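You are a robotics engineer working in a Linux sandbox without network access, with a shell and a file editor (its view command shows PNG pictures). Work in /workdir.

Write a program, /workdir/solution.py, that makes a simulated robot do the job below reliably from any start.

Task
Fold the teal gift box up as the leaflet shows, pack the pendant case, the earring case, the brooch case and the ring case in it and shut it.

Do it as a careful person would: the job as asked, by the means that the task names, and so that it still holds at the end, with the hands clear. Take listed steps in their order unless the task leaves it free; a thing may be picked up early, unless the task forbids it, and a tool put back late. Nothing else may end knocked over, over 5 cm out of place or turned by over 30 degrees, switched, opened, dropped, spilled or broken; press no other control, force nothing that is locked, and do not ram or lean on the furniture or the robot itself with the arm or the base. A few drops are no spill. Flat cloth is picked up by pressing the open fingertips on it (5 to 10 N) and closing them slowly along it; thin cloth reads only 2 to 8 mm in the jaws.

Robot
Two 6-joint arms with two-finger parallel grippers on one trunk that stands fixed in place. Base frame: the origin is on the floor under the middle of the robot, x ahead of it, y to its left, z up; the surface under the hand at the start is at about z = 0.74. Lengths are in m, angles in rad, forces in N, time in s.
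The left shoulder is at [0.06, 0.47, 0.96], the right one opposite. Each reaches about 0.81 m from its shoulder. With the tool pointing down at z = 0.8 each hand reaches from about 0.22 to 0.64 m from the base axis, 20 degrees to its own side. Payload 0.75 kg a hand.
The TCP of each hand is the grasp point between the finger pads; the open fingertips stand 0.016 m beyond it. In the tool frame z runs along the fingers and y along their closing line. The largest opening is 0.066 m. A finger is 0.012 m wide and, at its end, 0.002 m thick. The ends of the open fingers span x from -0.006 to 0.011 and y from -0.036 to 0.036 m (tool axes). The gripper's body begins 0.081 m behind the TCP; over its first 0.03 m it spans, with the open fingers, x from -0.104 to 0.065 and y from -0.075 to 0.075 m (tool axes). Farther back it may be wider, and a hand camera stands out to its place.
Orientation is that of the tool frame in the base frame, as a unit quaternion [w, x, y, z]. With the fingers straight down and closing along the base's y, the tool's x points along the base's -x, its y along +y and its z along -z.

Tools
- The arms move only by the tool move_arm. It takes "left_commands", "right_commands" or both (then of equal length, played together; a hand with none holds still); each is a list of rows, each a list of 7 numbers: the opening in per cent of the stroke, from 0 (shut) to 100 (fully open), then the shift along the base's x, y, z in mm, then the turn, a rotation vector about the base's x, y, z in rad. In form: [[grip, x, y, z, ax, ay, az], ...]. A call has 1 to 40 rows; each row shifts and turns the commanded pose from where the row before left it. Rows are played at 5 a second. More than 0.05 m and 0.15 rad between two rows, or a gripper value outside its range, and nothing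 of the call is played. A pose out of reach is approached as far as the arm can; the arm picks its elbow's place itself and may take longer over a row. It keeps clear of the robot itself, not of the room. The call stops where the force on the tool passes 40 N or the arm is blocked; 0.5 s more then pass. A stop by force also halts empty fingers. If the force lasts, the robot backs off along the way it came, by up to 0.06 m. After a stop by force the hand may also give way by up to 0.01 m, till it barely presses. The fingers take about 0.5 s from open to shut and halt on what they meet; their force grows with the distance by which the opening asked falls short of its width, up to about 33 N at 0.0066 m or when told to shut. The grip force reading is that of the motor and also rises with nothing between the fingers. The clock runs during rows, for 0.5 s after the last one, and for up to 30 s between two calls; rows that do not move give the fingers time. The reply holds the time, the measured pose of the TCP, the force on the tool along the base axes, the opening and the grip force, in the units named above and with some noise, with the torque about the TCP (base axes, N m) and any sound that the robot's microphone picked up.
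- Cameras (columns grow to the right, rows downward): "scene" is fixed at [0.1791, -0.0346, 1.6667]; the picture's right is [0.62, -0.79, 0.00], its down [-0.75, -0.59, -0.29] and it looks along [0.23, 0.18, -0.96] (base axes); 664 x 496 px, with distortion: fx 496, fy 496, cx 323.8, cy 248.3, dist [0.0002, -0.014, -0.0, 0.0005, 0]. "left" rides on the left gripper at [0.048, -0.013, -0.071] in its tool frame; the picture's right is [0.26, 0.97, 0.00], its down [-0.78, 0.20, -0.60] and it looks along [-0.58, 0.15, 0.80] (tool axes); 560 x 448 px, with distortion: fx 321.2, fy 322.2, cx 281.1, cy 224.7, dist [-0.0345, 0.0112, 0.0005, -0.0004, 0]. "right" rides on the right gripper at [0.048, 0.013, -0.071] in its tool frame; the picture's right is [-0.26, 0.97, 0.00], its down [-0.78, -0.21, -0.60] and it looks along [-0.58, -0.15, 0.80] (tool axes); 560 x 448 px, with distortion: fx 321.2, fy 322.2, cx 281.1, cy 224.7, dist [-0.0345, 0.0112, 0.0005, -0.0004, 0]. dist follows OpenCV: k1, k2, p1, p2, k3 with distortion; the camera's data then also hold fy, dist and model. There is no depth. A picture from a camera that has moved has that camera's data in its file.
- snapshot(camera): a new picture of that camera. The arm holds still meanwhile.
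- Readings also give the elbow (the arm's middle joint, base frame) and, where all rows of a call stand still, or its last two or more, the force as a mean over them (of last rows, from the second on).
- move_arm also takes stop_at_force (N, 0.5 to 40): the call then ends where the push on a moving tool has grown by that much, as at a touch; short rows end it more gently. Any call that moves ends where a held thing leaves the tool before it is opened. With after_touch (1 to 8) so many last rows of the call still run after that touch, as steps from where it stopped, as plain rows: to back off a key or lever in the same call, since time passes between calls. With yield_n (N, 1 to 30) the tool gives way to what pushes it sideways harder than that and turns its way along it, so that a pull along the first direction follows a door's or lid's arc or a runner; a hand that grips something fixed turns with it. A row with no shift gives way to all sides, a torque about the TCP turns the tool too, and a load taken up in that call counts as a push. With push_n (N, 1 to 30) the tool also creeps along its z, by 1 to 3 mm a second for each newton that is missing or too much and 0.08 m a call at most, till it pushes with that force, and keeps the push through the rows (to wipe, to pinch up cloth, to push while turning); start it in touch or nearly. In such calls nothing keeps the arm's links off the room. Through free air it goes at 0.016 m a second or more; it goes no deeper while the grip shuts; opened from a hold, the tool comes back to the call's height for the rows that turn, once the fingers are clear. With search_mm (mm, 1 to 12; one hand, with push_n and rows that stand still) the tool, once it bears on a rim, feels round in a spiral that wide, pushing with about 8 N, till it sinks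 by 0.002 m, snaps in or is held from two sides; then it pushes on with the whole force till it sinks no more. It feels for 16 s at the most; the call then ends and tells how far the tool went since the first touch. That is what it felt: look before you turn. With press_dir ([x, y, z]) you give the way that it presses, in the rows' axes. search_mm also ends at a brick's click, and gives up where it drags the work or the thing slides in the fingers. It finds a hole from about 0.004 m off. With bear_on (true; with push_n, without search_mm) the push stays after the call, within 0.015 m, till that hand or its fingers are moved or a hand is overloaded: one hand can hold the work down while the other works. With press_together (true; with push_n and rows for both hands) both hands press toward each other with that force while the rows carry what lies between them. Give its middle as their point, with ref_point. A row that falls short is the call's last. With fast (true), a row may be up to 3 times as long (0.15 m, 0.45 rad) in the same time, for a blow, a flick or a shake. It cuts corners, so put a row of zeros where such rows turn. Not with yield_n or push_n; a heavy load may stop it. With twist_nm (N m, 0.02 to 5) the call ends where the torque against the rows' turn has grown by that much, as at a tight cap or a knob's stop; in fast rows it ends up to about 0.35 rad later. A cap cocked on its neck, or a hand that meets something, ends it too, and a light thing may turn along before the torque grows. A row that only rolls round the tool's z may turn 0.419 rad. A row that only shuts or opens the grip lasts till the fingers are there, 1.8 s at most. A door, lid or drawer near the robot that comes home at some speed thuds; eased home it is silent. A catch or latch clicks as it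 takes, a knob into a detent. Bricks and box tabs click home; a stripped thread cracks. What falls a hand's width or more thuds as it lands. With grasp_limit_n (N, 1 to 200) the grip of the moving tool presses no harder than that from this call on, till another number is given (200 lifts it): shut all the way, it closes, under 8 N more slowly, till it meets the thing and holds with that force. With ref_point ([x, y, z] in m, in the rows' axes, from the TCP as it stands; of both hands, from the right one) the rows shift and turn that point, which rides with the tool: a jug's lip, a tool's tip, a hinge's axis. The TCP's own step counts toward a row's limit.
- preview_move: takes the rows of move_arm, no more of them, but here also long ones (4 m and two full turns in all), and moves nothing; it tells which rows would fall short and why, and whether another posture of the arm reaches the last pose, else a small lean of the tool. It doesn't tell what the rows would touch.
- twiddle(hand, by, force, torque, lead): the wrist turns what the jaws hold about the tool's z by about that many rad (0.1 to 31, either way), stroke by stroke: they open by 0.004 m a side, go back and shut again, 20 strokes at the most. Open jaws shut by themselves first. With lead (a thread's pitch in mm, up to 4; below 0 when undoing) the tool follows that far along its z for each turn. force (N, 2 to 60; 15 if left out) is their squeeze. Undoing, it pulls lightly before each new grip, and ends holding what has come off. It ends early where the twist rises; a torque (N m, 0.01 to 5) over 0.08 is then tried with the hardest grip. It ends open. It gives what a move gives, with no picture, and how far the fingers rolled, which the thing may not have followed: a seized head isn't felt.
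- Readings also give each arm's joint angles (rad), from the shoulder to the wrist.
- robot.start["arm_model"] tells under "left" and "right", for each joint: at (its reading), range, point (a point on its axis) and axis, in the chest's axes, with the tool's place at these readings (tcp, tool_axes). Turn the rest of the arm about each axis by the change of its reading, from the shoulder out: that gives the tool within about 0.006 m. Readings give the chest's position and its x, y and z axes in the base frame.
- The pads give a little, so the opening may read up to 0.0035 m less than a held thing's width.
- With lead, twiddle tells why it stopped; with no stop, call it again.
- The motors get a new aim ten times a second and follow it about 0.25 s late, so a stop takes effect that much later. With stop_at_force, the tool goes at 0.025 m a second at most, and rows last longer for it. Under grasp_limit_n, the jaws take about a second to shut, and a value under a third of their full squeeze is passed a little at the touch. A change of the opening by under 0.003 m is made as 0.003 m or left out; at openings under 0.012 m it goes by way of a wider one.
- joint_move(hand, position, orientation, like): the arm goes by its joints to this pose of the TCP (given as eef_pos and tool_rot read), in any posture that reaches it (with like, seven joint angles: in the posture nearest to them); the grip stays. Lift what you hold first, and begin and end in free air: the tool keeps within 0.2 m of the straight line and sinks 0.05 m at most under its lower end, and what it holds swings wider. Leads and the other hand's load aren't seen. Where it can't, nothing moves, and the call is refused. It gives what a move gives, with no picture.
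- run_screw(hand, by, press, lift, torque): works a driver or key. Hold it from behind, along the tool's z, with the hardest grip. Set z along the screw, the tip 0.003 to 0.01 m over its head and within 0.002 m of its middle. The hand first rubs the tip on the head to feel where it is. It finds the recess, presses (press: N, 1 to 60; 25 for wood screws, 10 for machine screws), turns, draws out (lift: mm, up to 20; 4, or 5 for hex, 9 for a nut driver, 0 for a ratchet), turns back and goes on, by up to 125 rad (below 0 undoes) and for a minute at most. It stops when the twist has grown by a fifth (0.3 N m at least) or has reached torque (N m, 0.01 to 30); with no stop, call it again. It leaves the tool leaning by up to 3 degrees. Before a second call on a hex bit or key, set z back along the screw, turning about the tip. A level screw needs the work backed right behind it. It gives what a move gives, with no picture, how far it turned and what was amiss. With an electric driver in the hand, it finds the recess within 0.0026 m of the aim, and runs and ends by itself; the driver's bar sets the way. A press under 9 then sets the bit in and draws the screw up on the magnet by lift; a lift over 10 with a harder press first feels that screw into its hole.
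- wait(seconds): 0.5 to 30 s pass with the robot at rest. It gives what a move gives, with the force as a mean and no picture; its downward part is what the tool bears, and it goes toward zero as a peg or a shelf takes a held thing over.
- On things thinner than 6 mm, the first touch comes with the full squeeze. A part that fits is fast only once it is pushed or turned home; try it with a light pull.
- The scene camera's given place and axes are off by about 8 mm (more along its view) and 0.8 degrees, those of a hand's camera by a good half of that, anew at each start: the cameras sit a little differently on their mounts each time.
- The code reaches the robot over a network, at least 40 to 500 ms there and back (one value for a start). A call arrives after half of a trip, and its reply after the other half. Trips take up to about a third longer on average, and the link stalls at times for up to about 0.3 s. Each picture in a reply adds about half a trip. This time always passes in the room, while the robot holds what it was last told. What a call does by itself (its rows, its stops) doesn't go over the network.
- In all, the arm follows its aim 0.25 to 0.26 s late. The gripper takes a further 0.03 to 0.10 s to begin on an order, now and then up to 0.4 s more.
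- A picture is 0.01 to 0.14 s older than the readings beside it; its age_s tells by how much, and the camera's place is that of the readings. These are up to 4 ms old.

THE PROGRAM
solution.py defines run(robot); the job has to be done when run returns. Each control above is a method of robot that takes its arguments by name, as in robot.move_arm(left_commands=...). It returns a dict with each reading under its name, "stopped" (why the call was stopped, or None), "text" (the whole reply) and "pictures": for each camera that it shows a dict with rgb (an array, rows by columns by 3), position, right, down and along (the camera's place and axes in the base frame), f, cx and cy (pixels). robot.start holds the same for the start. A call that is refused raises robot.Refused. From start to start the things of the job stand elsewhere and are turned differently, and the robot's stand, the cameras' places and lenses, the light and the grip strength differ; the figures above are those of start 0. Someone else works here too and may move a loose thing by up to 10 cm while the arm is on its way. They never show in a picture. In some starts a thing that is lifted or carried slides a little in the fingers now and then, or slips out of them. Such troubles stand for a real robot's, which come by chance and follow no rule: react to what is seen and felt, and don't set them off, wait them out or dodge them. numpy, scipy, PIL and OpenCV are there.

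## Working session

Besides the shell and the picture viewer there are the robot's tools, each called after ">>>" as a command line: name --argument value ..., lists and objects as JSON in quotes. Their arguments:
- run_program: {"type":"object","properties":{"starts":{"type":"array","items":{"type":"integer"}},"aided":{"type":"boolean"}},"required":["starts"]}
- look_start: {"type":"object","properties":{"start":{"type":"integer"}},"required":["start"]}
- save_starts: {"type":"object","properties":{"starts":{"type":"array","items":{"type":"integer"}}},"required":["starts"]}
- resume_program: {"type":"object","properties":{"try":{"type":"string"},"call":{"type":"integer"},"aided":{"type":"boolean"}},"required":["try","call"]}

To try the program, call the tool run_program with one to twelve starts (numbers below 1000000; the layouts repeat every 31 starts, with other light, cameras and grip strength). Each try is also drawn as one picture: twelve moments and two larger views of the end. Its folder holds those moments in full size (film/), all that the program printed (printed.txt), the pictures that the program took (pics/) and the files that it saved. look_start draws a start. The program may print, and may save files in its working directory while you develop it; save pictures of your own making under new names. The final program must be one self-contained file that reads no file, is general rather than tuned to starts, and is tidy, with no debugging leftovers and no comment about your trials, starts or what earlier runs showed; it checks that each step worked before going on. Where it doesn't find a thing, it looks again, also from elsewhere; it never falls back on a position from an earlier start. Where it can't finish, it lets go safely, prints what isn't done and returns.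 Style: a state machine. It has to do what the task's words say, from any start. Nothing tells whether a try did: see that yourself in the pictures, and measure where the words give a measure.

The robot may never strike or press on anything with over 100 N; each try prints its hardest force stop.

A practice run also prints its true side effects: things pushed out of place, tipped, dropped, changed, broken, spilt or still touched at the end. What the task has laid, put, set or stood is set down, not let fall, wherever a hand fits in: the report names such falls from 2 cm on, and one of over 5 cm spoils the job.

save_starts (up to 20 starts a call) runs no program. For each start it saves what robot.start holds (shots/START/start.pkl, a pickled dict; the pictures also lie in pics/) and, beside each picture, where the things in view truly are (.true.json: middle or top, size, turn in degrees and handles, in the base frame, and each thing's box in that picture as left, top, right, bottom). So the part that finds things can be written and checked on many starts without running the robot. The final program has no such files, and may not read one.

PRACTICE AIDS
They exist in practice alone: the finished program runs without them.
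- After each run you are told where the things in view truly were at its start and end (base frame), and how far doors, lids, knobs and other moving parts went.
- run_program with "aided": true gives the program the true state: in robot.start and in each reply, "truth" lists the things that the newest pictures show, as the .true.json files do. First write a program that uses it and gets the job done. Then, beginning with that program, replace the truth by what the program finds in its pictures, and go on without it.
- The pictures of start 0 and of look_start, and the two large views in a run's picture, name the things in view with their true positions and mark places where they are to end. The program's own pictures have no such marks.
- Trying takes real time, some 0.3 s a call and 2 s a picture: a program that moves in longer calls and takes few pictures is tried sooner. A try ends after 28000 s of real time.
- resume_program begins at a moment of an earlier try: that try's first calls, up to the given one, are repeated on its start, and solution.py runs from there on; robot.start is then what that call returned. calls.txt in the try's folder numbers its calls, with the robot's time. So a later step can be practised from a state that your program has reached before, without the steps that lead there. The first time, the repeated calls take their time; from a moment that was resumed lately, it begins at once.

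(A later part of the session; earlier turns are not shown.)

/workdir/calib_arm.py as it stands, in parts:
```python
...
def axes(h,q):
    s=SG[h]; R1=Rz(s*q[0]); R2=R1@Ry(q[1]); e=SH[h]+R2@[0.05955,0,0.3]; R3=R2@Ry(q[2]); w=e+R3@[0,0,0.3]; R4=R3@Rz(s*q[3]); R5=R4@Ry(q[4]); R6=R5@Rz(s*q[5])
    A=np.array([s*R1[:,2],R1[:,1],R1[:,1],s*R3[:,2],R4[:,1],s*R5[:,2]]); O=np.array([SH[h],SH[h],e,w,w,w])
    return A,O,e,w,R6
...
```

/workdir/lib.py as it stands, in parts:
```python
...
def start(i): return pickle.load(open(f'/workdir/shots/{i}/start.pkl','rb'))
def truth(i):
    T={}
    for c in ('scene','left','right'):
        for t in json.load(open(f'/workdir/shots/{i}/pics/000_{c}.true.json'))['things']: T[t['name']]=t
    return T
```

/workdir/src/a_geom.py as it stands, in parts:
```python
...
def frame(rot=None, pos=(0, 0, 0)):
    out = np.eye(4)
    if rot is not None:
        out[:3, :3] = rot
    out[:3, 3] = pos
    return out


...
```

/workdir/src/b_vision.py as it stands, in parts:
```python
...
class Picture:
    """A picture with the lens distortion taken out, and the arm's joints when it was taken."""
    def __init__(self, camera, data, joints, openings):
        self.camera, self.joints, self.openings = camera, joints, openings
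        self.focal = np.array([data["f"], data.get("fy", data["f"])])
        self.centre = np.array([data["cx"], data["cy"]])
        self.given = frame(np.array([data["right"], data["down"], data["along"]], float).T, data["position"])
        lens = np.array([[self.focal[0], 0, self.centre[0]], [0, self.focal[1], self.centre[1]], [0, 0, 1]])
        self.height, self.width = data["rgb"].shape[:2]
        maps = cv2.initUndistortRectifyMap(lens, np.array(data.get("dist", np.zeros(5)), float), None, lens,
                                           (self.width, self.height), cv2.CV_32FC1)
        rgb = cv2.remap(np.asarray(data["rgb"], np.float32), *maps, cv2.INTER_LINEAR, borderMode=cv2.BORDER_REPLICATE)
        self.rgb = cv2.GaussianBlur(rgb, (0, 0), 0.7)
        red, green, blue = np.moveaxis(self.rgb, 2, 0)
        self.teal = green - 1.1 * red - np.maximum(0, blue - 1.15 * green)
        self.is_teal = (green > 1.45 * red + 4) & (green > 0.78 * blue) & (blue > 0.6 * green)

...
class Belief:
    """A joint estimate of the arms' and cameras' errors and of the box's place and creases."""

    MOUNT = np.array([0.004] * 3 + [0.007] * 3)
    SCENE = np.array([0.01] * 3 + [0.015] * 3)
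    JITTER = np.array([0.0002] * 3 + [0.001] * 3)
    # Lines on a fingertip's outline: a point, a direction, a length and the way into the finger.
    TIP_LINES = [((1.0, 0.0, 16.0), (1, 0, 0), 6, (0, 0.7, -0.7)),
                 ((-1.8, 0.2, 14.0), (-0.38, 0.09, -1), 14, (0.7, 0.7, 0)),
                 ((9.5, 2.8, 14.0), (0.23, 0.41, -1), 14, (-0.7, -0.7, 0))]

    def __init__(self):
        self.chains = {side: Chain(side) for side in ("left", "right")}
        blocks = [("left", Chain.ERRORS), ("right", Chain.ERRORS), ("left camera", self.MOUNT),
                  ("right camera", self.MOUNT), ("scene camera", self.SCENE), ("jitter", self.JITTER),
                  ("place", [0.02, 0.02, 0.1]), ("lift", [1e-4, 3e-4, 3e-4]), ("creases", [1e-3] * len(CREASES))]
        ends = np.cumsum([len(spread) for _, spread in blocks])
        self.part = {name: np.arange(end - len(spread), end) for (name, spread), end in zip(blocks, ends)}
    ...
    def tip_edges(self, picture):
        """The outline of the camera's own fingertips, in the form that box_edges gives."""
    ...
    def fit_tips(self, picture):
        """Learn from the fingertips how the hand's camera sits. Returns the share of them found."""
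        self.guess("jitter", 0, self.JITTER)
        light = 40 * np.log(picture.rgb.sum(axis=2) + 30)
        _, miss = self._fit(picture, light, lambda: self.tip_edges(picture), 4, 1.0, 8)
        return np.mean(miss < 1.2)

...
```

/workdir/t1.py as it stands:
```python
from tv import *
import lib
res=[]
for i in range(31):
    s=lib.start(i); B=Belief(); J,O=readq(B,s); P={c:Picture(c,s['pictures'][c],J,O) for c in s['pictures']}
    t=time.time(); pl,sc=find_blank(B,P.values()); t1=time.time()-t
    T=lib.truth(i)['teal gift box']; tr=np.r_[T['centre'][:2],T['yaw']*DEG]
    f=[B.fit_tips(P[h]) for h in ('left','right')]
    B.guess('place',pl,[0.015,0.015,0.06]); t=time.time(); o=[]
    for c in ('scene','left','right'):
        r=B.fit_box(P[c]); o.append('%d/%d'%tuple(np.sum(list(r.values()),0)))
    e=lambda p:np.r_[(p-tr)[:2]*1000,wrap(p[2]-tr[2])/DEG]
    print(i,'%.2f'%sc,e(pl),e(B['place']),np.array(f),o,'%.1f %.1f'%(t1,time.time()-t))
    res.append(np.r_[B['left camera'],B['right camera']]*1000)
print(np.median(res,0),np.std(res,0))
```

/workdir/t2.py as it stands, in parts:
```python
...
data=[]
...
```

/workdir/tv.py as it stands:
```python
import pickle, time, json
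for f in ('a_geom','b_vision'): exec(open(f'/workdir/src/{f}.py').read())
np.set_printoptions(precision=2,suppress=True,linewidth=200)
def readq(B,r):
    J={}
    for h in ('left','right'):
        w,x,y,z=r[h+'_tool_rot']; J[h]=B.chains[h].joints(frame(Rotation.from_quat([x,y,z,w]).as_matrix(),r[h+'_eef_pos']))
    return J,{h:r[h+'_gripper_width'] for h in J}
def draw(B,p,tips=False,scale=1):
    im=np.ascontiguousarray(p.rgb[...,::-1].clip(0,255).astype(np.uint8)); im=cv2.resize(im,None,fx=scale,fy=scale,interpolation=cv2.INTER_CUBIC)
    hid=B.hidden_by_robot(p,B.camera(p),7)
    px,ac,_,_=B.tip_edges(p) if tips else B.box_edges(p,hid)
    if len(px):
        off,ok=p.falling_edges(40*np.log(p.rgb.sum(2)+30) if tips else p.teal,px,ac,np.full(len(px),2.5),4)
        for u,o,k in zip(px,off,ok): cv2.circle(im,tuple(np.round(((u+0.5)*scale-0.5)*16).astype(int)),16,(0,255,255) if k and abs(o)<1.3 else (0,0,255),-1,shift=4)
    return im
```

View /workdir/start0/pics/000_scene.png

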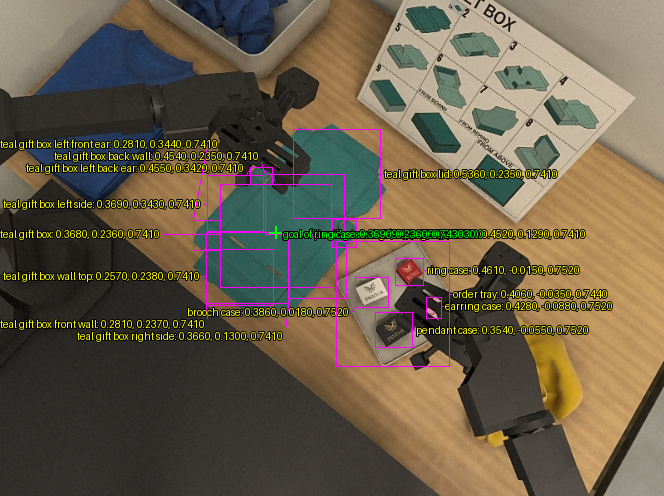

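View /workdir/v/a.png

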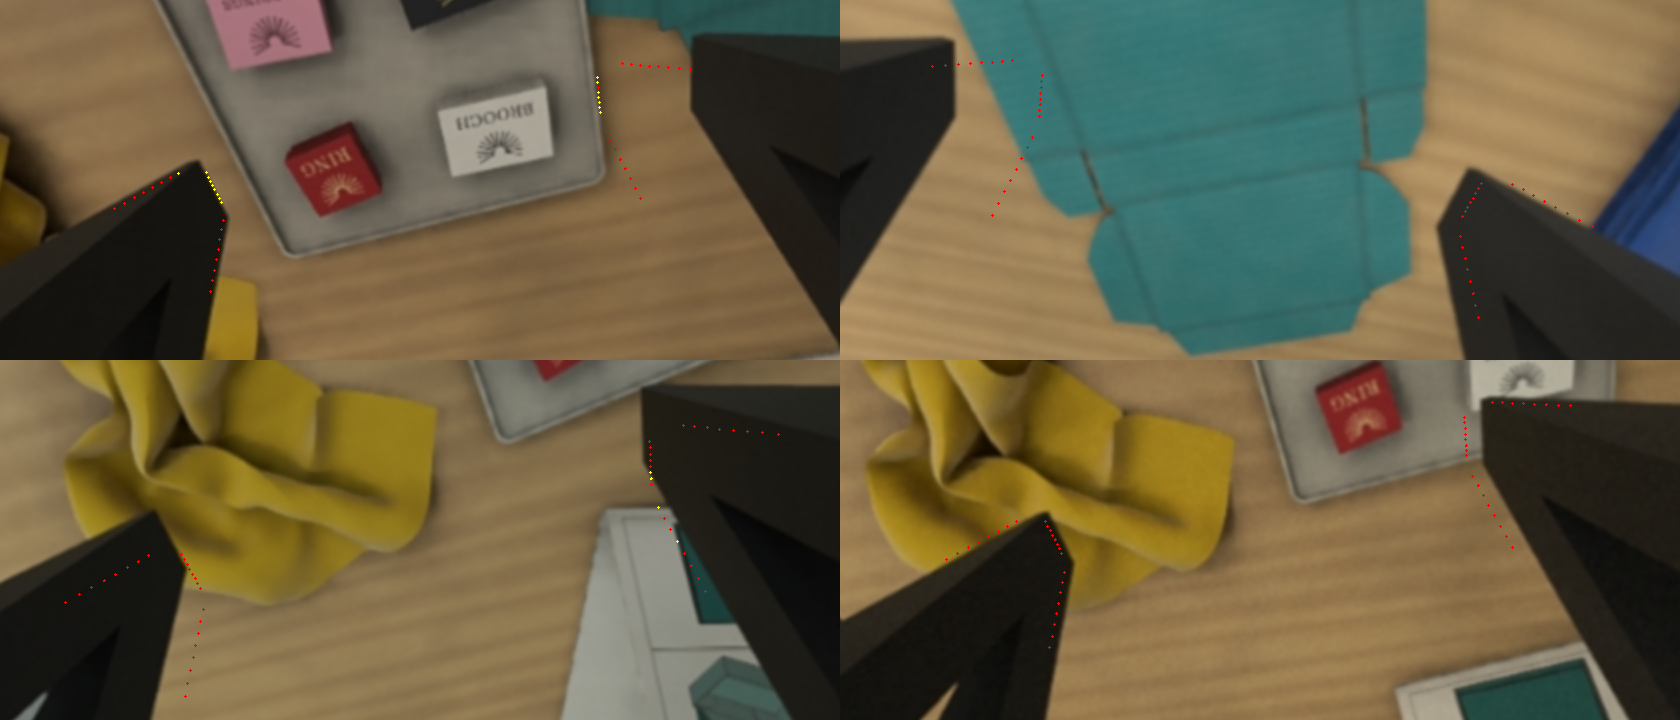

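```bash
cd /workdir && cat dev0.py t.py kin.py lib.py; ls runs/005_start0 runs/005_start0/pics | head -60; cat runs/005_start0/calls.txt | head -10
```

```text
import cv2, pickle
np.set_printoptions(precision=4,suppress=True,linewidth=200)
class Arms:
    def __init__(s,robot):
        s.r=robot; st=robot.start; s.last=st; s.log=[]; s.quiet=False; s.lines=[]
        s.cmd={h:[np.array(st[h+'_eef_pos']),q2R(st[h+'_tool_rot'])] for h in ('left','right')}
        s.g={'left':100,'right':100}
    def say(s,*a):
        t=' '.join(str(x) for x in a); open('log.txt','a').write(t+'\n')
    def go(s,h,p=None,R=None,g=None,step=0.03,still=0,**kw):
        if g is not None: s.g[h]=g
        p=s.cmd[h][0] if p is None else np.array(p,float); R=s.cmd[h][1] if R is None else R
        dp=p-s.cmd[h][0]; dr=Rot.from_matrix(R@s.cmd[h][1].T).as_rotvec()
        n=int(max(1,np.ceil(np.linalg.norm(dp)/step),np.ceil(np.linalg.norm(dr)/0.12)))
        r=s.r.move_arm(**{h+'_commands':[[s.g[h],*(dp/n*1000),*(dr/n)]]*n+[[s.g[h],0,0,0,0,0,0]]*still},**kw)
        s.cmd[h]=[p,R]; s.last=r
        ex=[l for l in r['text'].split('\n') if not any(l.startswith(k) for k in ('clock','left_','right_','chest','left joints','right joints'))]
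        s.say(h[0],'cmd',np.round(p*1000,1),'err',np.round((r[h+'_eef_pos']-p)*1000,1),'F',r[h+'_ft_force'],'w',r[h+'_gripper_width'],r['stopped'] or '',ex or '')
        return r
    def snap(s,c):
        r=s.r.snapshot(camera=c); s.log.append((c,r,s.last,{h:list(v) for h,v in s.cmd.items()})); return r
    def save(s): pickle.dump(s.log,open('log.pkl','wb'))
def R2q(R):
    q=Rot.from_matrix(R).as_quat(); return [float(q[3]),float(q[0]),float(q[1]),float(q[2])]
def run(robot):
    rng=np.random.default_rng(int(robot.start['left_eef_pos'][0]*1e4)); T=[]
    Q={}
    def mv(tg,n,still=0):
        kw={}
        for h,q1 in tg.items():
            rows=[]; p0,R0=fk(h,Q[h])[:2]
            for t in np.linspace(0,1,n+1)[1:]:
                p,R=fk(h,Q[h]+(q1-Q[h])*t)[:2]; rows.append([100,*((p-p0)*1000),*Rot.from_matrix(R@R0.T).as_rotvec()]); p0,R0=p,R
            kw[h+'_commands']=rows+[[100,0,0,0,0,0,0]]*still
        r=robot.move_arm(**kw)
        for h,q1 in tg.items():
            T.append((h,Q[h],q1,n,still,{k:v for k,v in r.items() if k!='truth'})); Q[h]=q1
    for k in range(10):
        for h in ('left','right'):
            s=-SG[h]
            while True:
                p=np.array([rng.uniform(0.27,0.56),s*rng.uniform(0.12,0.35),rng.uniform(0.86,0.9)]); R=Rz(rng.uniform(-1,1)-s*0.6)@Rx(rng.uniform(-0.5,0.5))@Ry(rng.uniform(-0.7,0.3))@D
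                q=ik(h,p,R)
                if margin(q)>0.4 and q[4]>0.4: break
            try: robot.joint_move(hand=h,position=list(map(float,p)),orientation=R2q(R),like=[float(x) for x in np.insert(q,2,0)]); Q[h]=q
            except robot.Refused as e: print(e)
        base=dict(Q); sg={h:rng.choice([-1,1],6) for h in Q}
        for j,(n,still) in enumerate([(4,0),(4,0),(10,0),(10,0),(4,3),(4,3)]):
            mv({h:base[h]+sg[h]*0.04*(-1)**j*np.array([1,1,1,1.5,1.5,1.5]) for h in Q},n,still)
    pickle.dump(T,open('T.pkl','wb'))
import numpy as np
from scipy.spatial.transform import Rotation as Rot
def rot(axis,a): return Rot.from_rotvec(np.asarray(axis,float)/np.linalg.norm(axis)*a).as_matrix()
def q2R(q): return Rot.from_quat([q[1],q[2],q[3],q[0]]).as_matrix()
def fk_model(m,q,chest=(0,0,0.96)):
    R=np.eye(3); t=np.zeros(3); pts=[]
    for i in range(7):
        pts.append(R@np.array(m['point'][i])+t+chest)
        if np.linalg.norm(m['axis'][i])<0.5: continue
        r=rot(m['axis'][i],q[i]-m['at'][i]); p=np.array(m['point'][i])
        t=t+R@(p-r@p); R=R@r
    axes=[]
    return R@np.array(m['tcp'])+t+chest, R@np.array(m['tool_axes']).T, pts
def Rz(a): c,s=np.cos(a),np.sin(a); return np.array([[c,-s,0],[s,c,0],[0,0,1.]])
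def Ry(a): c,s=np.cos(a),np.sin(a); return np.array([[c,0,s],[0,1.,0],[-s,0,c]])
def Rx(a): c,s=np.cos(a),np.sin(a); return np.array([[1.,0,0],[0,c,-s],[0,s,c]])
SH={'left':np.array([0.06,0.47,0.96]),'right':np.array([0.06,-0.47,0.96])}
SG={'left':-1,'right':1}
LO=np.array([-3.05433,-1.81514,0.03491,-3.05433,-1.8326,-3.05433]); HI=np.array([3.05433,1.22173,3.10669,3.05433,2.19911,3.05433])
def fk(h,q):
    s=SG[h]; R=Rz(s*q[0])@Ry(q[1]); e=SH[h]+R@[0.05955,0,0.3]; R=R@Ry(q[2]); w=e+R@[0,0,0.3]
    R=R@Rz(s*q[3])@Ry(q[4])@Rz(s*q[5]); return w+R@[0,0,0.1998],R,e,w
def ik(h,p,R,flip=False):
    s=SG[h]; w=np.array(p)-0.1998*R[:,2]-SH[h]; a=np.arctan2(w[1],w[0]); r=np.hypot(w[0],w[1]); d=np.hypot(r,w[2])
    L1=np.hypot(0.05955,0.3); off=np.arctan2(0.05955,0.3); c=(d*d-L1*L1-0.09)/(0.6*L1)
    if abs(c)>1: return None
    b=np.arccos(c); t=np.arctan2(r,w[2])-np.arctan2(0.3*np.sin(b),L1+0.3*np.cos(b))
    q2=t-off; q3=b+off; M=(Rz(a)@Ry(q2+q3)).T@R
    q5=np.arccos(np.clip(M[2,2],-1,1)); q4=np.arctan2(M[1,2],M[0,2]); q6=np.arctan2(M[2,1],-M[2,0])
    if flip: q5=-q5; q4=q4-np.sign(q4)*np.pi; q6=q6-np.sign(q6)*np.pi
    return np.array([s*a,q2,q3,s*q4,q5,s*q6])
def margin(q): return -1 if q is None else float(np.min(np.minimum(q-LO,HI-q)))
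D=np.diag([-1.,1,-1])
def ori(yaw,pitch=0,roll=0): return Rz(np.radians(yaw))@Ry(-np.radians(pitch))@D@Rz(np.radians(roll))
import numpy as np, cv2, json, pickle
from scipy.spatial.transform import Rotation as Rot
def K(p): return np.array([[p['f'],0,p['cx']],[0,p.get('fy',p['f']),p['cy']],[0,0,1.]])
def camR(p): return np.array([p['right'],p['down'],p['along']],float).T
def rays(p,uv):
    n=cv2.undistortPoints(np.asarray(uv,float).reshape(-1,1,2),K(p),np.array(p['dist'],float)).reshape(-1,2)
    return np.c_[n,np.ones(len(n))]@camR(p).T
def onplane(p,uv,z):
    d=rays(p,uv); o=np.array(p['position']); return o+d*((z-o[2])/d[:,2:3])
def project(p,P):
    Q=(np.asarray(P,float).reshape(-1,3)-np.array(p['position']))@camR(p)
    return cv2.projectPoints(Q,np.zeros(3),np.zeros(3),K(p),np.array(p['dist'],float))[0].reshape(-1,2)
def start(i): return pickle.load(open(f'/workdir/shots/{i}/start.pkl','rb'))
def truth(i):
    T={}
    for c in ('scene','left','right'):
        for t in json.load(open(f'/workdir/shots/{i}/pics/000_{c}.true.json'))['things']: T[t['name']]=t
    return T
runs/005_start0:
calls.txt
film
film.png
log.pkl
log.txt
pics
printed.txt
solution.py

runs/005_start0/pics:
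000_left.json
000_left.png
000_right.json
000_right.png
000_scene.json
000_scene.png
003_left.json
003_left.png
006_left.json
006_left.png
008_left.json
008_left.png
011_left.json
011_left.png
013_left.json
013_left.png
015_left.json
015_left.png
018_left.json
018_left.png
020_left.json
020_left.png
023_left.json
023_left.png
025_left.json
025_left.png
028_left.json
028_left.png
030_left.json
030_left.png
033_left.json
033_left.png
035_left.json
035_left.png
038_left.json
038_left.png
040_left.json
040_left.png
043_left.json
043_left.png
045_left.json
045_left.png
049_right.json
049_right.png
052_right.json
052_right.png
054_right.json
054_right.png
056_right.json
1 2.1 s move_arm
2 4.5 s move_arm
3 4.8 s snapshot
4 7.0 s move_arm
5 7.3 s snapshot
6 9.5 s move_arm
7 9.8 s snapshot
8 12.7 s move_arm
9 13.0 s snapshot
10 15.0 s move_arm
```

```bash
cd /workdir && cat > t3.py <<'EOF'
from tv import *
import lib
ims=[]
for i in range(12):
    s=lib.start(i); B=Belief(); J,O=readq(B,s)
    h=('left','right')[i%2]; p=Picture(h,s['pictures'][h],J,O)
    a=draw(B,p,True,1)[90:290,60:500]
    f=B.fit_tips(p)
    b=draw(B,p,True,1)[90:290,60:500]
    print(i,h,f,B[h+' camera']*1000,B['jitter']*1000,O[h])
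    ims.append(np.hstack([a,b]))
cv2.imwrite('v/a.png',np.vstack([np.hstack(ims[i:i+2]) for i in range(0,12,2)]))
EOF
python3 t3.py
```

```text
0 left 0.7916666666666666 [-0.39 -2.18  2.83  1.46  0.71 -2.6 ] [0. 0. 0. 0. 0. 0.] 0.066
1 right 0.7083333333333334 [ 0.92 -3.67  1.34  0.38 -0.92  2.73] [0. 0. 0. 0. 0. 0.] 0.0659
2 left 0.7916666666666666 [ 0.41  2.97 -6.61  1.39  2.31 -0.65] [0. 0. 0. 0. 0. 0.] 0.066
3 right 0.8541666666666666 [-0.45 -0.17  0.28 -0.66 -0.03  1.06] [0. 0. 0. 0. 0. 0.] 0.066
4 left 0.9375 [-2.38 -5.4  -2.37  5.57  2.72  2.6 ] [0. 0. 0. 0. 0. 0.] 0.0659
5 right 0.75 [ 1.12  1.99  1.87 -2.66 -1.26 -0.89] [0. 0. 0. 0. 0. 0.] 0.0659
6 left 0.7916666666666666 [ 0.9  -4.02  2.38 -0.13 -0.75  1.32] [0. 0. 0. 0. 0. 0.] 0.066
7 right 0.8958333333333334 [-1.4  -2.57 -5.39  4.    2.11  3.16] [0. 0. 0. 0. 0. 0.] 0.066
8 left 0.6875 [ 2.2   0.78 15.79 -7.02 -5.06 -6.56] [0. 0. 0. 0. 0. 0.] 0.066
9 right 0.8125 [ 1.54 -4.07 -4.72  3.66  2.8   0.64] [0. 0. 0. 0. 0. 0.] 0.0661
10 left 0.9166666666666666 [-2.93 -2.83  1.15  1.02 -0.56  4.16] [0. 0. 0. 0. 0. 0.] 0.066
11 right 0.7291666666666666 [-2.7   1.49  2.84 -0.04  0.26 -1.02] [0. 0. 0. 0. 0. 0.] 0.066
```

View /workdir/v/a.png

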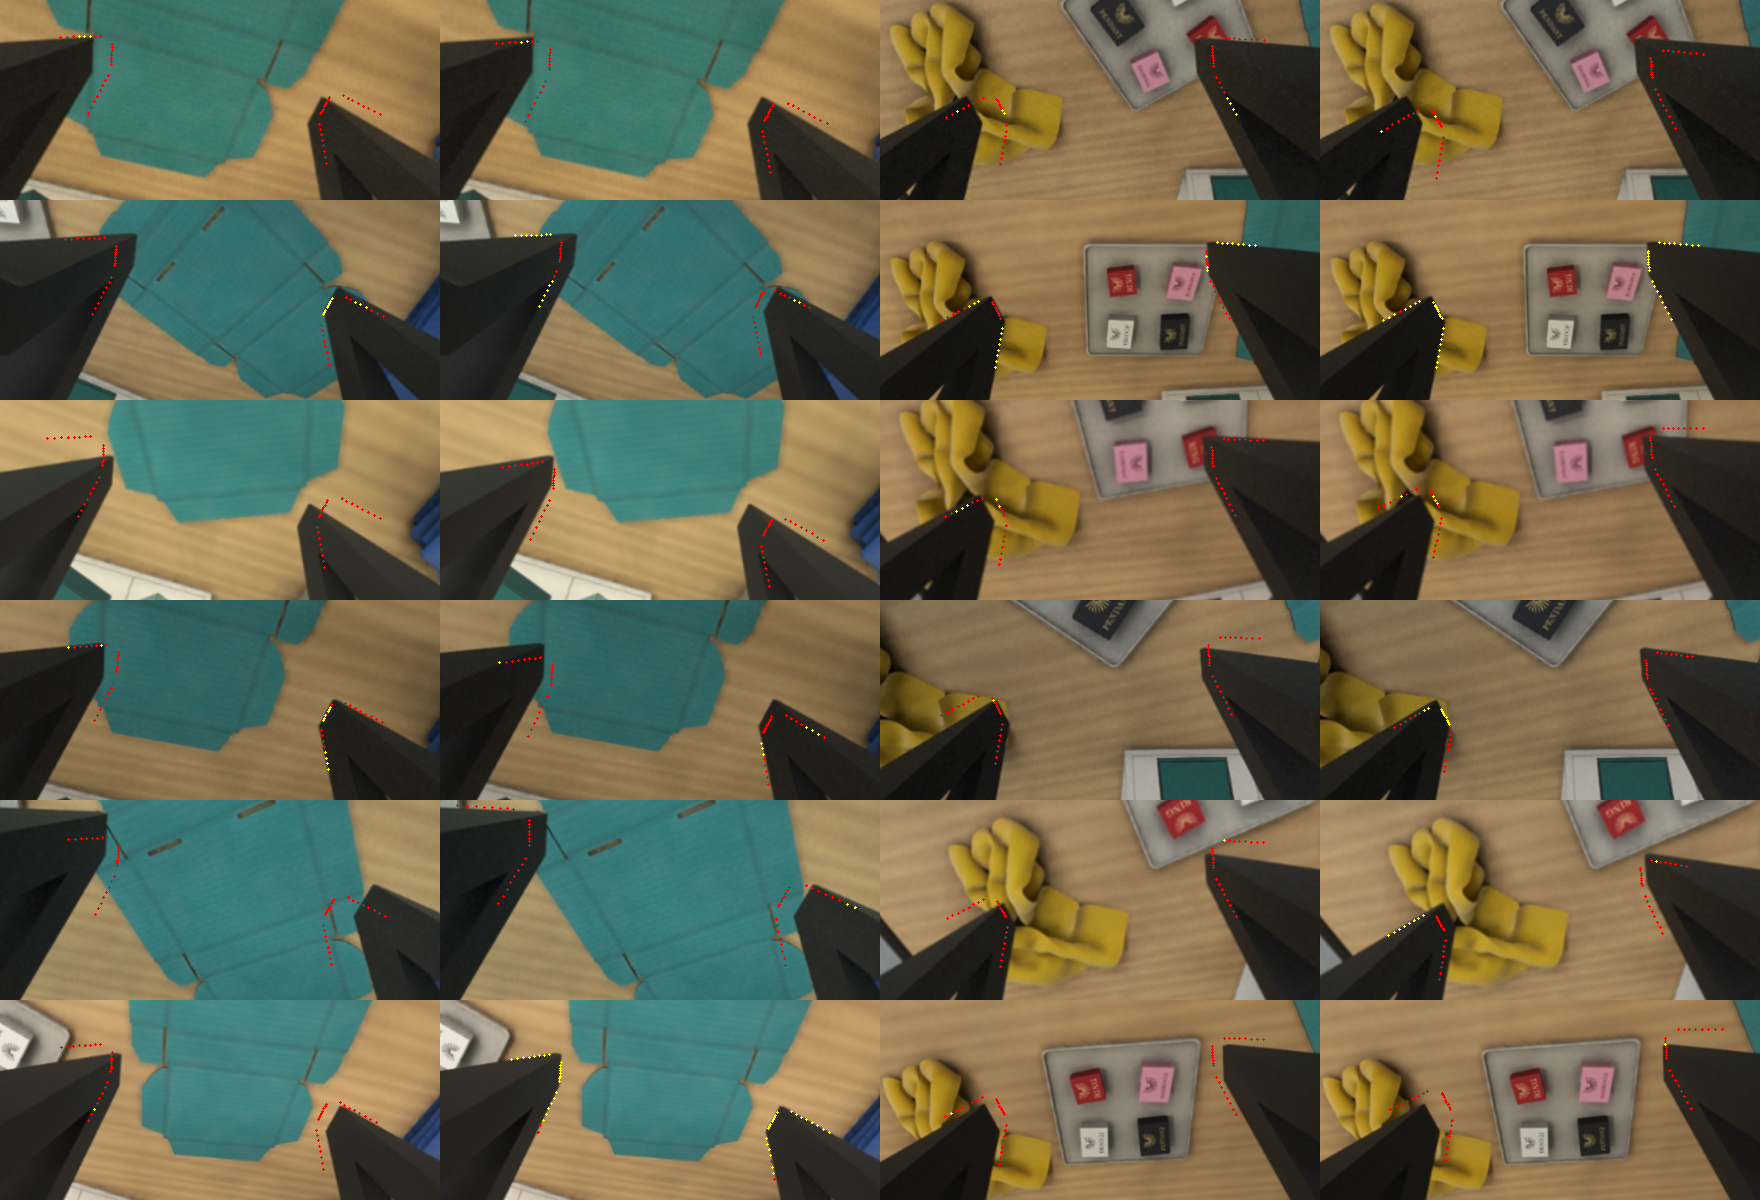

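```bash
cd /workdir && cat > t4.py <<'EOF'
from tv import *
import lib
s=lib.start(0); B=Belief(); J,O=readq(B,s)
h='left'; p=Picture(h,s['pictures'][h],J,O)
np.set_printoptions(precision=8)
print(p.given[:3,:3].T@p.given[:3,:3])
np.set_printoptions(precision=1)
px,ac,Jm,_=B.tip_edges(p)
for k in B.part['left camera']:
    B.mean[k]+=1e-4; px2=B.tip_edges(p)[0]; B.mean[k]-=1e-4
    print((((px2-px)*ac).sum(1)/1e-4)[::8],Jm[::8,k])
EOF
python3 t4.py
```

```text
[[ 0.99989318  0.00003074 -0.00011402]
 [ 0.00003074  1.00001828 -0.0000409 ]
 [-0.00011402 -0.0000409   0.99985042]]
[-2753.9 -3064.8  1491.5  3445.7  3066.9  -134.4] [ 628922.1  666859.  -273492.  -823481.1 -769840.   137584.3]
[-1464.1   561.9 -2966.5   219.7  1593.2 -3740.3] [ 630211.9  670485.6 -277949.9 -826707.1 -771313.7  133978.4]
[  752.7   951.5  -926.8  1233.7  1380.1 -1203.6] [ 632428.   670874.3 -275909.3 -825694.4 -771528.3  136516.4]
[ 145.6  -61.3  298.6  -45.7 -171.9  353.9] [ 631821.7  669862.4 -274684.8 -826972.6 -773078.8  138072.5]
[-307.7 -345.7  178.6  360.   330.6  -50.7] [ 631368.3  669578.1 -274804.8 -826566.9 -772576.4  137668. ]
[-65.8   6.7 -91.3  63.7   0.4 118. ] [ 631610.2  669930.4 -275074.7 -826863.1 -772906.5  137836.7]
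```

```bash
cd /workdir && python3 - <<'EOF'
s=open('src/b_vision.py').read()
s=s.replace('''        self.given = frame(np.array([data["right"], data["down"], data["along"]], float).T, data["position"])
''','''        axes = Rotation.from_matrix(np.array([data["right"], data["down"], data["along"]], float).T)
        self.given = frame(axes.as_matrix(), data["position"])
''')
open('src/b_vision.py','w').write(s)
EOF
python3 t2.py && python3 t1.py
```

```text
[-0.008, 0.006, 0.19, -0.076, 0.027, 0.005, -0.321, -0.106, -0.018, 0.001] 0.8534946236559141 [0.5  0.67 0.73 0.75 0.75 0.75]
[-0.38 -0.43  1.11 -1.6  -1.08 -1.76] [-0.46 -1.38 -0.18 -1.26  0.42  1.81] [2.67 3.23 6.45 1.14 1.39 3.93]
[-0.049, 0.006, 0.305, -0.176, 0.031, 0.003, -0.264, -0.444, -0.019, -0.004] 0.9788306451612904 [0.52 0.81 0.92 0.92 0.92 0.92]
[-0.61  0.17  1.29  0.06  0.21 -1.29] [-0.29 -1.03 -0.17 -0.32 -0.32  1.7 ] [2.63 3.21 6.49 1.45 1.39 4.33]
[-0.044, 0.006, 0.318, -0.184, 0.033, 0.003, -0.24, -0.558, -0.02, -0.002] 0.9774865591397849 [0.52 0.85 0.9  0.9  0.92 0.92]
[-0.6   0.22  1.41  0.46  0.13 -1.41] [-0.28 -0.97 -0.06  0.26 -0.33  2.19] [2.62 3.19 6.48 1.5  1.43 4.52]
[-0.043, 0.006, 0.321, -0.186, 0.034, 0.002, -0.241, -0.563, -0.021, -0.001] 0.9768145161290324 [0.52 0.85 0.9  0.9  0.9  0.92]
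[-0.61  0.24  1.4   0.51  0.1  -1.55] [-0.27 -0.95 -0.06  0.19 -0.33  2.2 ] [2.62 3.19 6.48 1.51 1.42 4.58]
[((1.0, np.float64(-0.043184267908044846), 16.0), (1, np.float64(0.0063229971593153755), 0), 6, (0, 0.7, -0.7)), ((np.float64(-1.4793783708933523), np.float64(0.014321701730038855), 14.0), (np.float64(-0.3463080033183205), np.float64(0.0923799238248614), -1), 14, (0.7, 0.7, 0)), ((np.float64(9.259411864077755), np.float64(2.2370329198196632), 14.0), (np.float64(0.20948866360466983), np.float64(0.40916610397529735), -1), 14, (-0.7, -0.7, 0))]
0 0.80 [ 2. -1.  1.] [ 6.75 -2.5   0.21] [0.79 0.85] ['309/319', '182/183', '59/59'] 0.3 0.5
1 0.71 [-13. -28.  -1.] [-1.32  0.45  0.45] [0.77 0.85] ['191/211', '312/330', '40/41'] 0.3 0.4
2 0.81 [15. -9. -2.] [ 5.82 -5.61 -0.65] [0.96 0.88] ['377/396', '301/303', '66/66'] 0.3 0.5
3 0.78 [21.  1.  2.] [ 4.49 -0.21 -0.11] [0.94 0.92] ['304/396', '178/178', '65/65'] 0.3 0.4
4 0.83 [ -4. -14.   2.] [ 4.96 -2.92 -0.57] [0.94 0.88] ['293/348', '167/167', '62/62'] 0.3 0.3
5 0.74 [ 3. 23.  1.] [4.69 9.62 0.32] [0.75 0.77] ['323/394', '263/270', '0/6'] 0.3 0.4
6 0.74 [ 6. -2.  1.] [-7.32 -4.23  0.4 ] [0.88 0.88] ['260/311', '174/174', '59/59'] 0.3 0.4
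7 0.61 [-22. -16.   0.] [-0.58 -5.41  0.04] [0.88 0.96] ['309/396', '285/291', '56/56'] 0.3 0.5
8 0.81 [ 1. -8. -1.] [-9.36 -5.74  0.64] [0.79 0.85] ['320/397', '326/330', '71/71'] 0.3 0.5
9 0.67 [ -3. -22.   2.] [ 3.53  1.3  -1.16] [0.92 0.85] ['361/395', '329/348', '30/32'] 0.3 0.4
10 0.70 [-31. -12.   2.] [ 1.84 -0.04 -0.05] [0.88 0.88] ['328/396', '247/247', '52/52'] 0.3 0.4
11 0.84 [-14.  28.   1.] [1.03 2.46 0.24] [0.83 0.83] ['322/394', '246/246', '48/48'] 0.3 0.4
12 0.80 [0. 1. 0.] [-12.84  -0.2    0.44] [0.88 0.5 ] ['344/393', '347/355', '43/43'] 0.3 0.4
13 0.62 [-11. -10.   0.] [-2.54 -8.12  0.34] [0.81 0.92] ['280/337', '339/352', '47/47'] 0.3 0.5
14 0.68 [26. 17. -2.] [ 0.43 -0.27 -0.18] [0.88 0.96] ['292/396', '362/369', '0/0'] 0.3 0.4
15 0.76 [ 3. 16.  1.] [-9.21  7.83  0.03] [0.79 0.88] ['303/395', '242/257', '0/0'] 0.3 0.4
16 0.65 [ 4.  7. -1.] [ 8.95  6.21 -0.71] [0.96 0.75] ['244/273', '233/233', '0/18'] 0.3 0.4
17 0.78 [-5. -4.  1.] [2.59 0.27 1.11] [0.88 0.88] ['128/163', '350/354', '49/49'] 0.3 0.4
18 0.79 [ 3. 11.  0.] [14.51  9.44 -0.02] [0.88 0.81] ['341/395', '238/238', '44/44'] 0.4 0.4
19 0.60 [ -6. -26.  -0.] [ 2.22 -5.32 -0.48] [0.83 0.92] ['229/263', '202/202', '35/35'] 0.3 0.4
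20 0.73 [ -9. -21.   1.] [-5.46 -8.8   1.23] [0.83 0.94] ['344/396', '273/273', '42/43'] 0.3 0.5
21 0.77 [-13.  -8.   0.] [-0.21 -4.71  0.47] [0.94 0.92] ['327/378', '329/333', '0/5'] 0.4 0.4
22 0.56 [-49. -11.   0.] [-13.41   2.71   0.11] [0.92 0.73] ['344/395', '301/305', '69/72'] 0.3 0.5
23 0.80 [  3. -18.   0.] [-8.2  -9.89  0.46] [0.85 0.9 ] ['354/397', '284/292', '49/49'] 0.3 0.4
24 0.83 [-2. 11. -0.] [-0.22  8.42 -0.13] [0.9  0.81] ['364/372', '348/360', '0/0'] 0.3 0.4
25 0.57 [-20.  -1.  -6.] [17.62 21.64  2.39] [0.92 0.88] ['62/116', '211/211', '39/42'] 0.4 0.3
26 0.87 [ 2.  2. -2.] [-4.12 -5.34  0.2 ] [0.81 0.67] ['342/395', '219/219', '37/43'] 0.3 0.4
27 0.75 [ -5. -27.   2.] [-16.49  -4.45   0.59] [0.81 0.96] ['302/394', '207/207', '25/39'] 0.3 0.4
28 0.83 [-2.  3. -1.] [2.55 3.4  0.28] [0.88 0.88] ['299/305', '335/339', '81/81'] 0.3 0.4
29 0.69 [ 5. 47.  0.] [-1.23  9.61  0.01] [0.75 0.75] ['318/384', '319/324', '73/73'] 0.3 0.4
30 0.79 [ 4. -2.  0.] [-1.91  0.53 -0.01] [0.9  0.79] ['328/396', '172/172', '60/60'] 0.3 0.4
[-0.56 -0.13  1.11 -1.99 -0.38 -1.42 -0.43 -1.44 -0.18 -1.29  0.27  1.77] [2.7  3.15 7.83 2.43 2.19 4.22 2.58 3.25 4.67 1.23 1.3  2.92]
```

View /workdir/v/a.png

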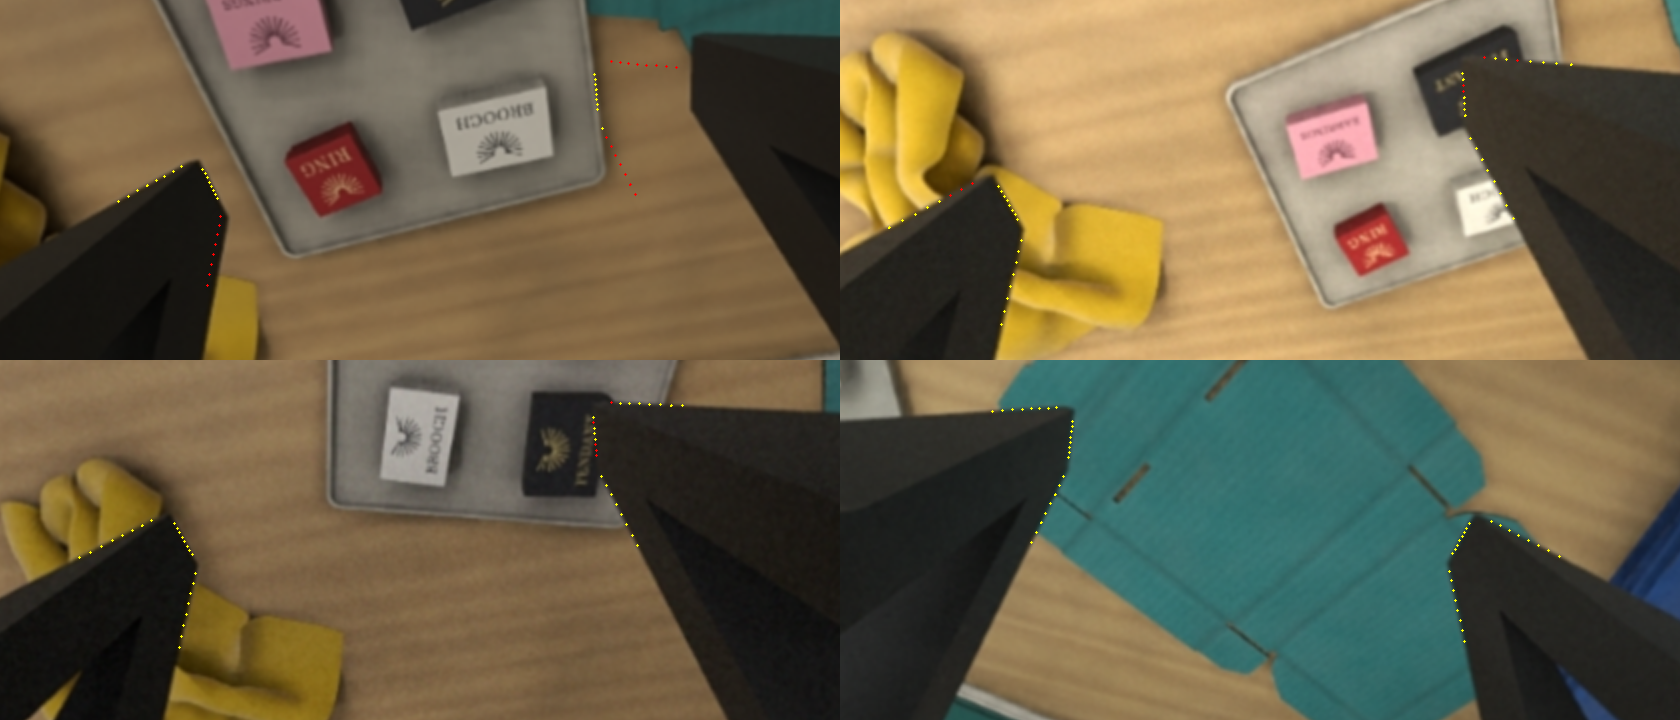

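```bash
cd /workdir && python3 - <<'EOF'
s=open('src/b_vision.py').read()
s=s.replace('''    MOUNT = np.array([0.004] * 3 + [0.007] * 3)''','''    MOUNT = np.array([0.003, 0.003, 0.007] + [0.006] * 3)''')
s=s.replace('''    TIP_LINES = [((1.0, 0.0, 16.0), (1, 0, 0), 6, (0, 0.7, -0.7)),
                 ((-1.8, 0.2, 14.0), (-0.38, 0.09, -1), 14, (0.7, 0.7, 0)),
                 ((9.5, 2.8, 14.0), (0.23, 0.41, -1), 14, (-0.7, -0.7, 0))]''','''    TIP_LINES = [((1.0, -0.05, 16.0), (1, 0.006, 0), 6, (0, 0.7, -0.7)),
                 ((-1.48, 0.0, 14.0), (-0.346, 0.092, -1), 14, (0.7, 0.7, 0)),
                 ((9.26, 2.24, 14.0), (0.21, 0.41, -1), 14, (-0.7, -0.7, 0))]''')
s=s.replace('''        light = 40 * np.log(picture.rgb.sum(axis=2) + 30)
''','''        light = picture.rgb.max(axis=2)
        finger = np.percentile(light[picture.height // 2:], 20)
        light = 40 * np.log(np.minimum(light, 2.5 * finger + 25) + 10)
''')
open('src/b_vision.py','w').write(s)
EOF
cat > t3.py <<'EOF'
from tv import *
import lib
F=[];M=[]
for i in range(31):
    s=lib.start(i); B=Belief(); J,O=readq(B,s)
    for h in ('left','right'):
        p=Picture(h,s['pictures'][h],J,O); F.append(B.fit_tips(p)); M.append(B[h+' camera']*1000)
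print(np.sort(F)); print(np.std(M,0),np.abs(M).max(0))
EOF
python3 t3.py
cat an_fric.py; python3 - <<'EOF'
import pickle
T=pickle.load(open('/workdir/runs/008_start1/T.pkl','rb'))
print(T[0][5]['text']); print([k for k in T[0][5]])
import lib
s=lib.start(0); 
t=lib.truth(0)
for k,v in t.items(): print(v)
EOF
```

```text
[0.4  0.56 0.67 0.85 0.88 0.9  0.92 0.92 0.94 0.94 0.96 0.96 0.98 0.98 1.   1.   1.   1.   1.   1.   1.   1.   1.   1.   1.   1.   1.   1.   1.   1.   1.   1.   1.   1.   1.   1.   1.   1.   1.
 1.   1.   1.   1.   1.   1.   1.   1.   1.   1.   1.   1.   1.   1.   1.   1.   1.   1.   1.   1.   1.   1.   1.  ]
[2.58 3.26 6.13 1.46 1.45 4.35] [ 7.6   8.08 16.14  4.2   3.96  9.94]
from lib import *; from kin import *
import glob
np.set_printoptions(precision=1,suppress=True,linewidth=200,formatter={'float':lambda x:'%6.1f'%x})
src=open('calib_arm.py').read(); exec(src[src.index('def axes'):src.index('data=[]')])
for f in sorted(glob.glob('runs/008*/T.pkl')):
    T=pickle.load(open(f,'rb'))
    for h in ('left','right'):
        t=[x for x in T if x[0]==h]
        e=np.array([x[2]-np.delete(x[5][h+'_joint angles'],2) for x in t])*1000; s=np.array([np.sign(x[2]-x[1]) for x in t]); g=np.array([grav(h,x[2]) for x in t]); n=np.array([x[3]+x[4] for x in t])
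        print(f,h,len(t))
        for j in range(6):
            A=np.c_[np.ones(len(t)),s[:,j],g[:,j],s[:,j]*abs(g[:,j]),s[:,j]*(n==4)]
            c=np.linalg.lstsq(A,e[:,j],rcond=None)[0]; r=e[:,j]-A@c
            print('  ',j,c,'rms %.1f'%r.std(),'+ %.1f - %.1f'%(r[s[:,j]>0].std(),r[s[:,j]<0].std()),'g %.1f..%.1f'%(g[:,j].min(),g[:,j].max()))
clock: 5.6
left_eef_pos: [0.3917, 0.2538, 0.8715]
left_tool_rot: [-0.205, 0.439, 0.874, -0.026]
left_ft_force: [-0.5, 0.7, 1.9]
left_ft_torque: [-0.03, -0.09, -0.01]
left_gripper_width: 0.0659
left_gripper_force: 0.0
left_joint angles: [0.536, 0.541, 0.0, 1.485, 0.08, 1.524, -0.415]
left_elbow: [0.237, 0.3648, 1.1858]
right_eef_pos: [0.4014, -0.2781, 0.8789]
right_tool_rot: [0.055, -0.482, 0.855, 0.183]
right_ft_force: [-0.2, -0.7, -2.8]
right_ft_torque: [-0.02, 0.11, 0.09]
right_gripper_width: 0.0659
right_gripper_force: 0.1
right_joint angles: [0.319, 0.248, 0.0, 1.934, 0.468, 0.976, -0.977]
right_elbow: [0.185, -0.4291, 1.2361]
left joints allow a turn about the tool's z of: [2.618, -3.316]
right joints allow a turn about the tool's z of: [4.014, -2.094]
chest position: [-0.0, -0.0001, 0.9601]
chest axes: [[1.0, 0.0, 0.0], [0.0, 1.0, 0.0], [0.0, 0.0, 1.0]]
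['stopped', 'text', 'clock', 'left_eef_pos', 'left_tool_rot', 'left_ft_force', 'left_ft_torque', 'left_gripper_width', 'left_gripper_force', 'left_joint angles', 'left_elbow', 'right_eef_pos', 'right_tool_rot', 'right_ft_force', 'right_ft_torque', 'right_gripper_width', 'right_gripper_force', 'right_joint angles', 'right_elbow', "left joints allow a turn about the tool's z of", "right joints allow a turn about the tool's z of", 'chest position', 'chest axes', 'pictures']
{'name': 'teal gift box', 'centre': [0.368, 0.236, 0.741], 'size': [0.173, 0.133, 0.003], 'yaw': -91.0, 'tilt': 0, 'foot_top_z': [0.74, 0.743], 'box': [546, 36, 566, 96]}
{'name': 'pendant case', 'centre': [0.354, -0.055, 0.752], 'size': [0.054, 0.04, 0.017], 'yaw': -20.0, 'tilt': 0, 'foot_top_z': [0.744, 0.761], 'box': [309, 28, 367, 102]}
{'name': 'teal gift box inside', 'top': [0.369, 0.236, 0.743], 'size': [0.146, 0.096], 'yaw': -91.0}
{'name': 'earring case', 'centre': [0.428, -0.088, 0.752], 'size': [0.046, 0.036, 0.017], 'yaw': -30.0, 'tilt': 0, 'foot_top_z': [0.744, 0.761], 'box': [291, 123, 340, 176]}
{'name': 'brooch case', 'centre': [0.386, 0.018, 0.752], 'size': [0.05, 0.036, 0.017], 'yaw': -27.0, 'tilt': 0, 'foot_top_z': [0.744, 0.761], 'box': [388, 48, 455, 116]}
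{'name': 'ring case', 'centre': [0.461, -0.015, 0.752], 'size': [0.036, 0.036, 0.017], 'yaw': -16.0, 'tilt': 0, 'foot_top_z': [0.744, 0.761], 'box': [365, 143, 410, 180]}
{'name': 'teal gift box back wall', 'centre': [0.454, 0.235, 0.741], 'moves': 'turns', 'axis': [-0.01, -1.0, 0.0], 'pivot': [0.434, 0.236, 0.741], 'now': -0.0, 'shut_open': [90.0, 0.0], 'box': [536, 91, 566, 135]}
{'name': 'teal gift box left side', 'centre': [0.369, 0.343, 0.741], 'moves': 'turns', 'axis': [1.0, -0.01, 0.0], 'pivot': [0.369, 0.323, 0.741], 'now': 0.0, 'shut_open': [90.0, 0.0]}
{'name': 'teal gift box front wall', 'centre': [0.281, 0.237, 0.741], 'moves': 'turns', 'axis': [0.01, 1.0, 0.0], 'pivot': [0.301, 0.237, 0.741], 'now': -0.0, 'shut_open': [90.0, 0.0]}
{'name': 'teal gift box right side', 'centre': [0.366, 0.13, 0.741], 'moves': 'turns', 'axis': [-1.0, 0.01, 0.0], 'pivot': [0.367, 0.15, 0.741], 'now': 0.0, 'shut_open': [90.0, 0.0], 'box': [504, -2, 566, 103]}
{'name': 'teal gift box left back ear', 'centre': [0.455, 0.342, 0.741], 'handles': [[0.471, 0.333, 0.741]], 'moves': 'turns', 'axis': [-0.01, -1.0, 0.0], 'pivot': [0.432, 0.343, 0.741], 'now': 0.0, 'shut_open': [90.0, 0.0]}
{'name': 'teal gift box wall top', 'centre': [0.257, 0.238, 0.741], 'moves': 'turns', 'axis': [0.01, 1.0, 0.0], 'pivot': [0.261, 0.238, 0.741], 'now': -0.0, 'shut_open': [90.0, 0.0]}
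{'name': 'teal gift box right back ear', 'centre': [0.452, 0.129, 0.741], 'handles': [[0.469, 0.133, 0.741]], 'moves': 'turns', 'axis': [-0.01, -1.0, 0.0], 'pivot': [0.43, 0.128, 0.741], 'now': 0.0, 'shut_open': [90.0, 0.0], 'box': [502, 93, 546, 143]}
{'name': 'order tray', 'centre': [0.406, -0.035, 0.744], 'size': [0.18, 0.18, 0.009], 'yaw': -24.0, 'tilt': 0, 'foot_top_z': [0.74, 0.749], 'box': [261, -4, 492, 198]}
{'name': 'teal gift box left front ear', 'centre': [0.281, 0.344, 0.741], 'handles': [[0.262, 0.336, 0.741]], 'moves': 'turns', 'axis': [0.01, 1.0, 0.0], 'pivot': [0.306, 0.344, 0.741], 'now': -0.0, 'shut_open': [90.0, 0.0]}
{'name': 'teal gift box lid', 'centre': [0.536, 0.235, 0.741], 'moves': 'turns', 'axis': [-0.01, -1.0, 0.0], 'pivot': [0.474, 0.235, 0.741], 'now': -0.0, 'shut_open': [90.0, 0.0], 'box': [526, 128, 567, 202]}
```

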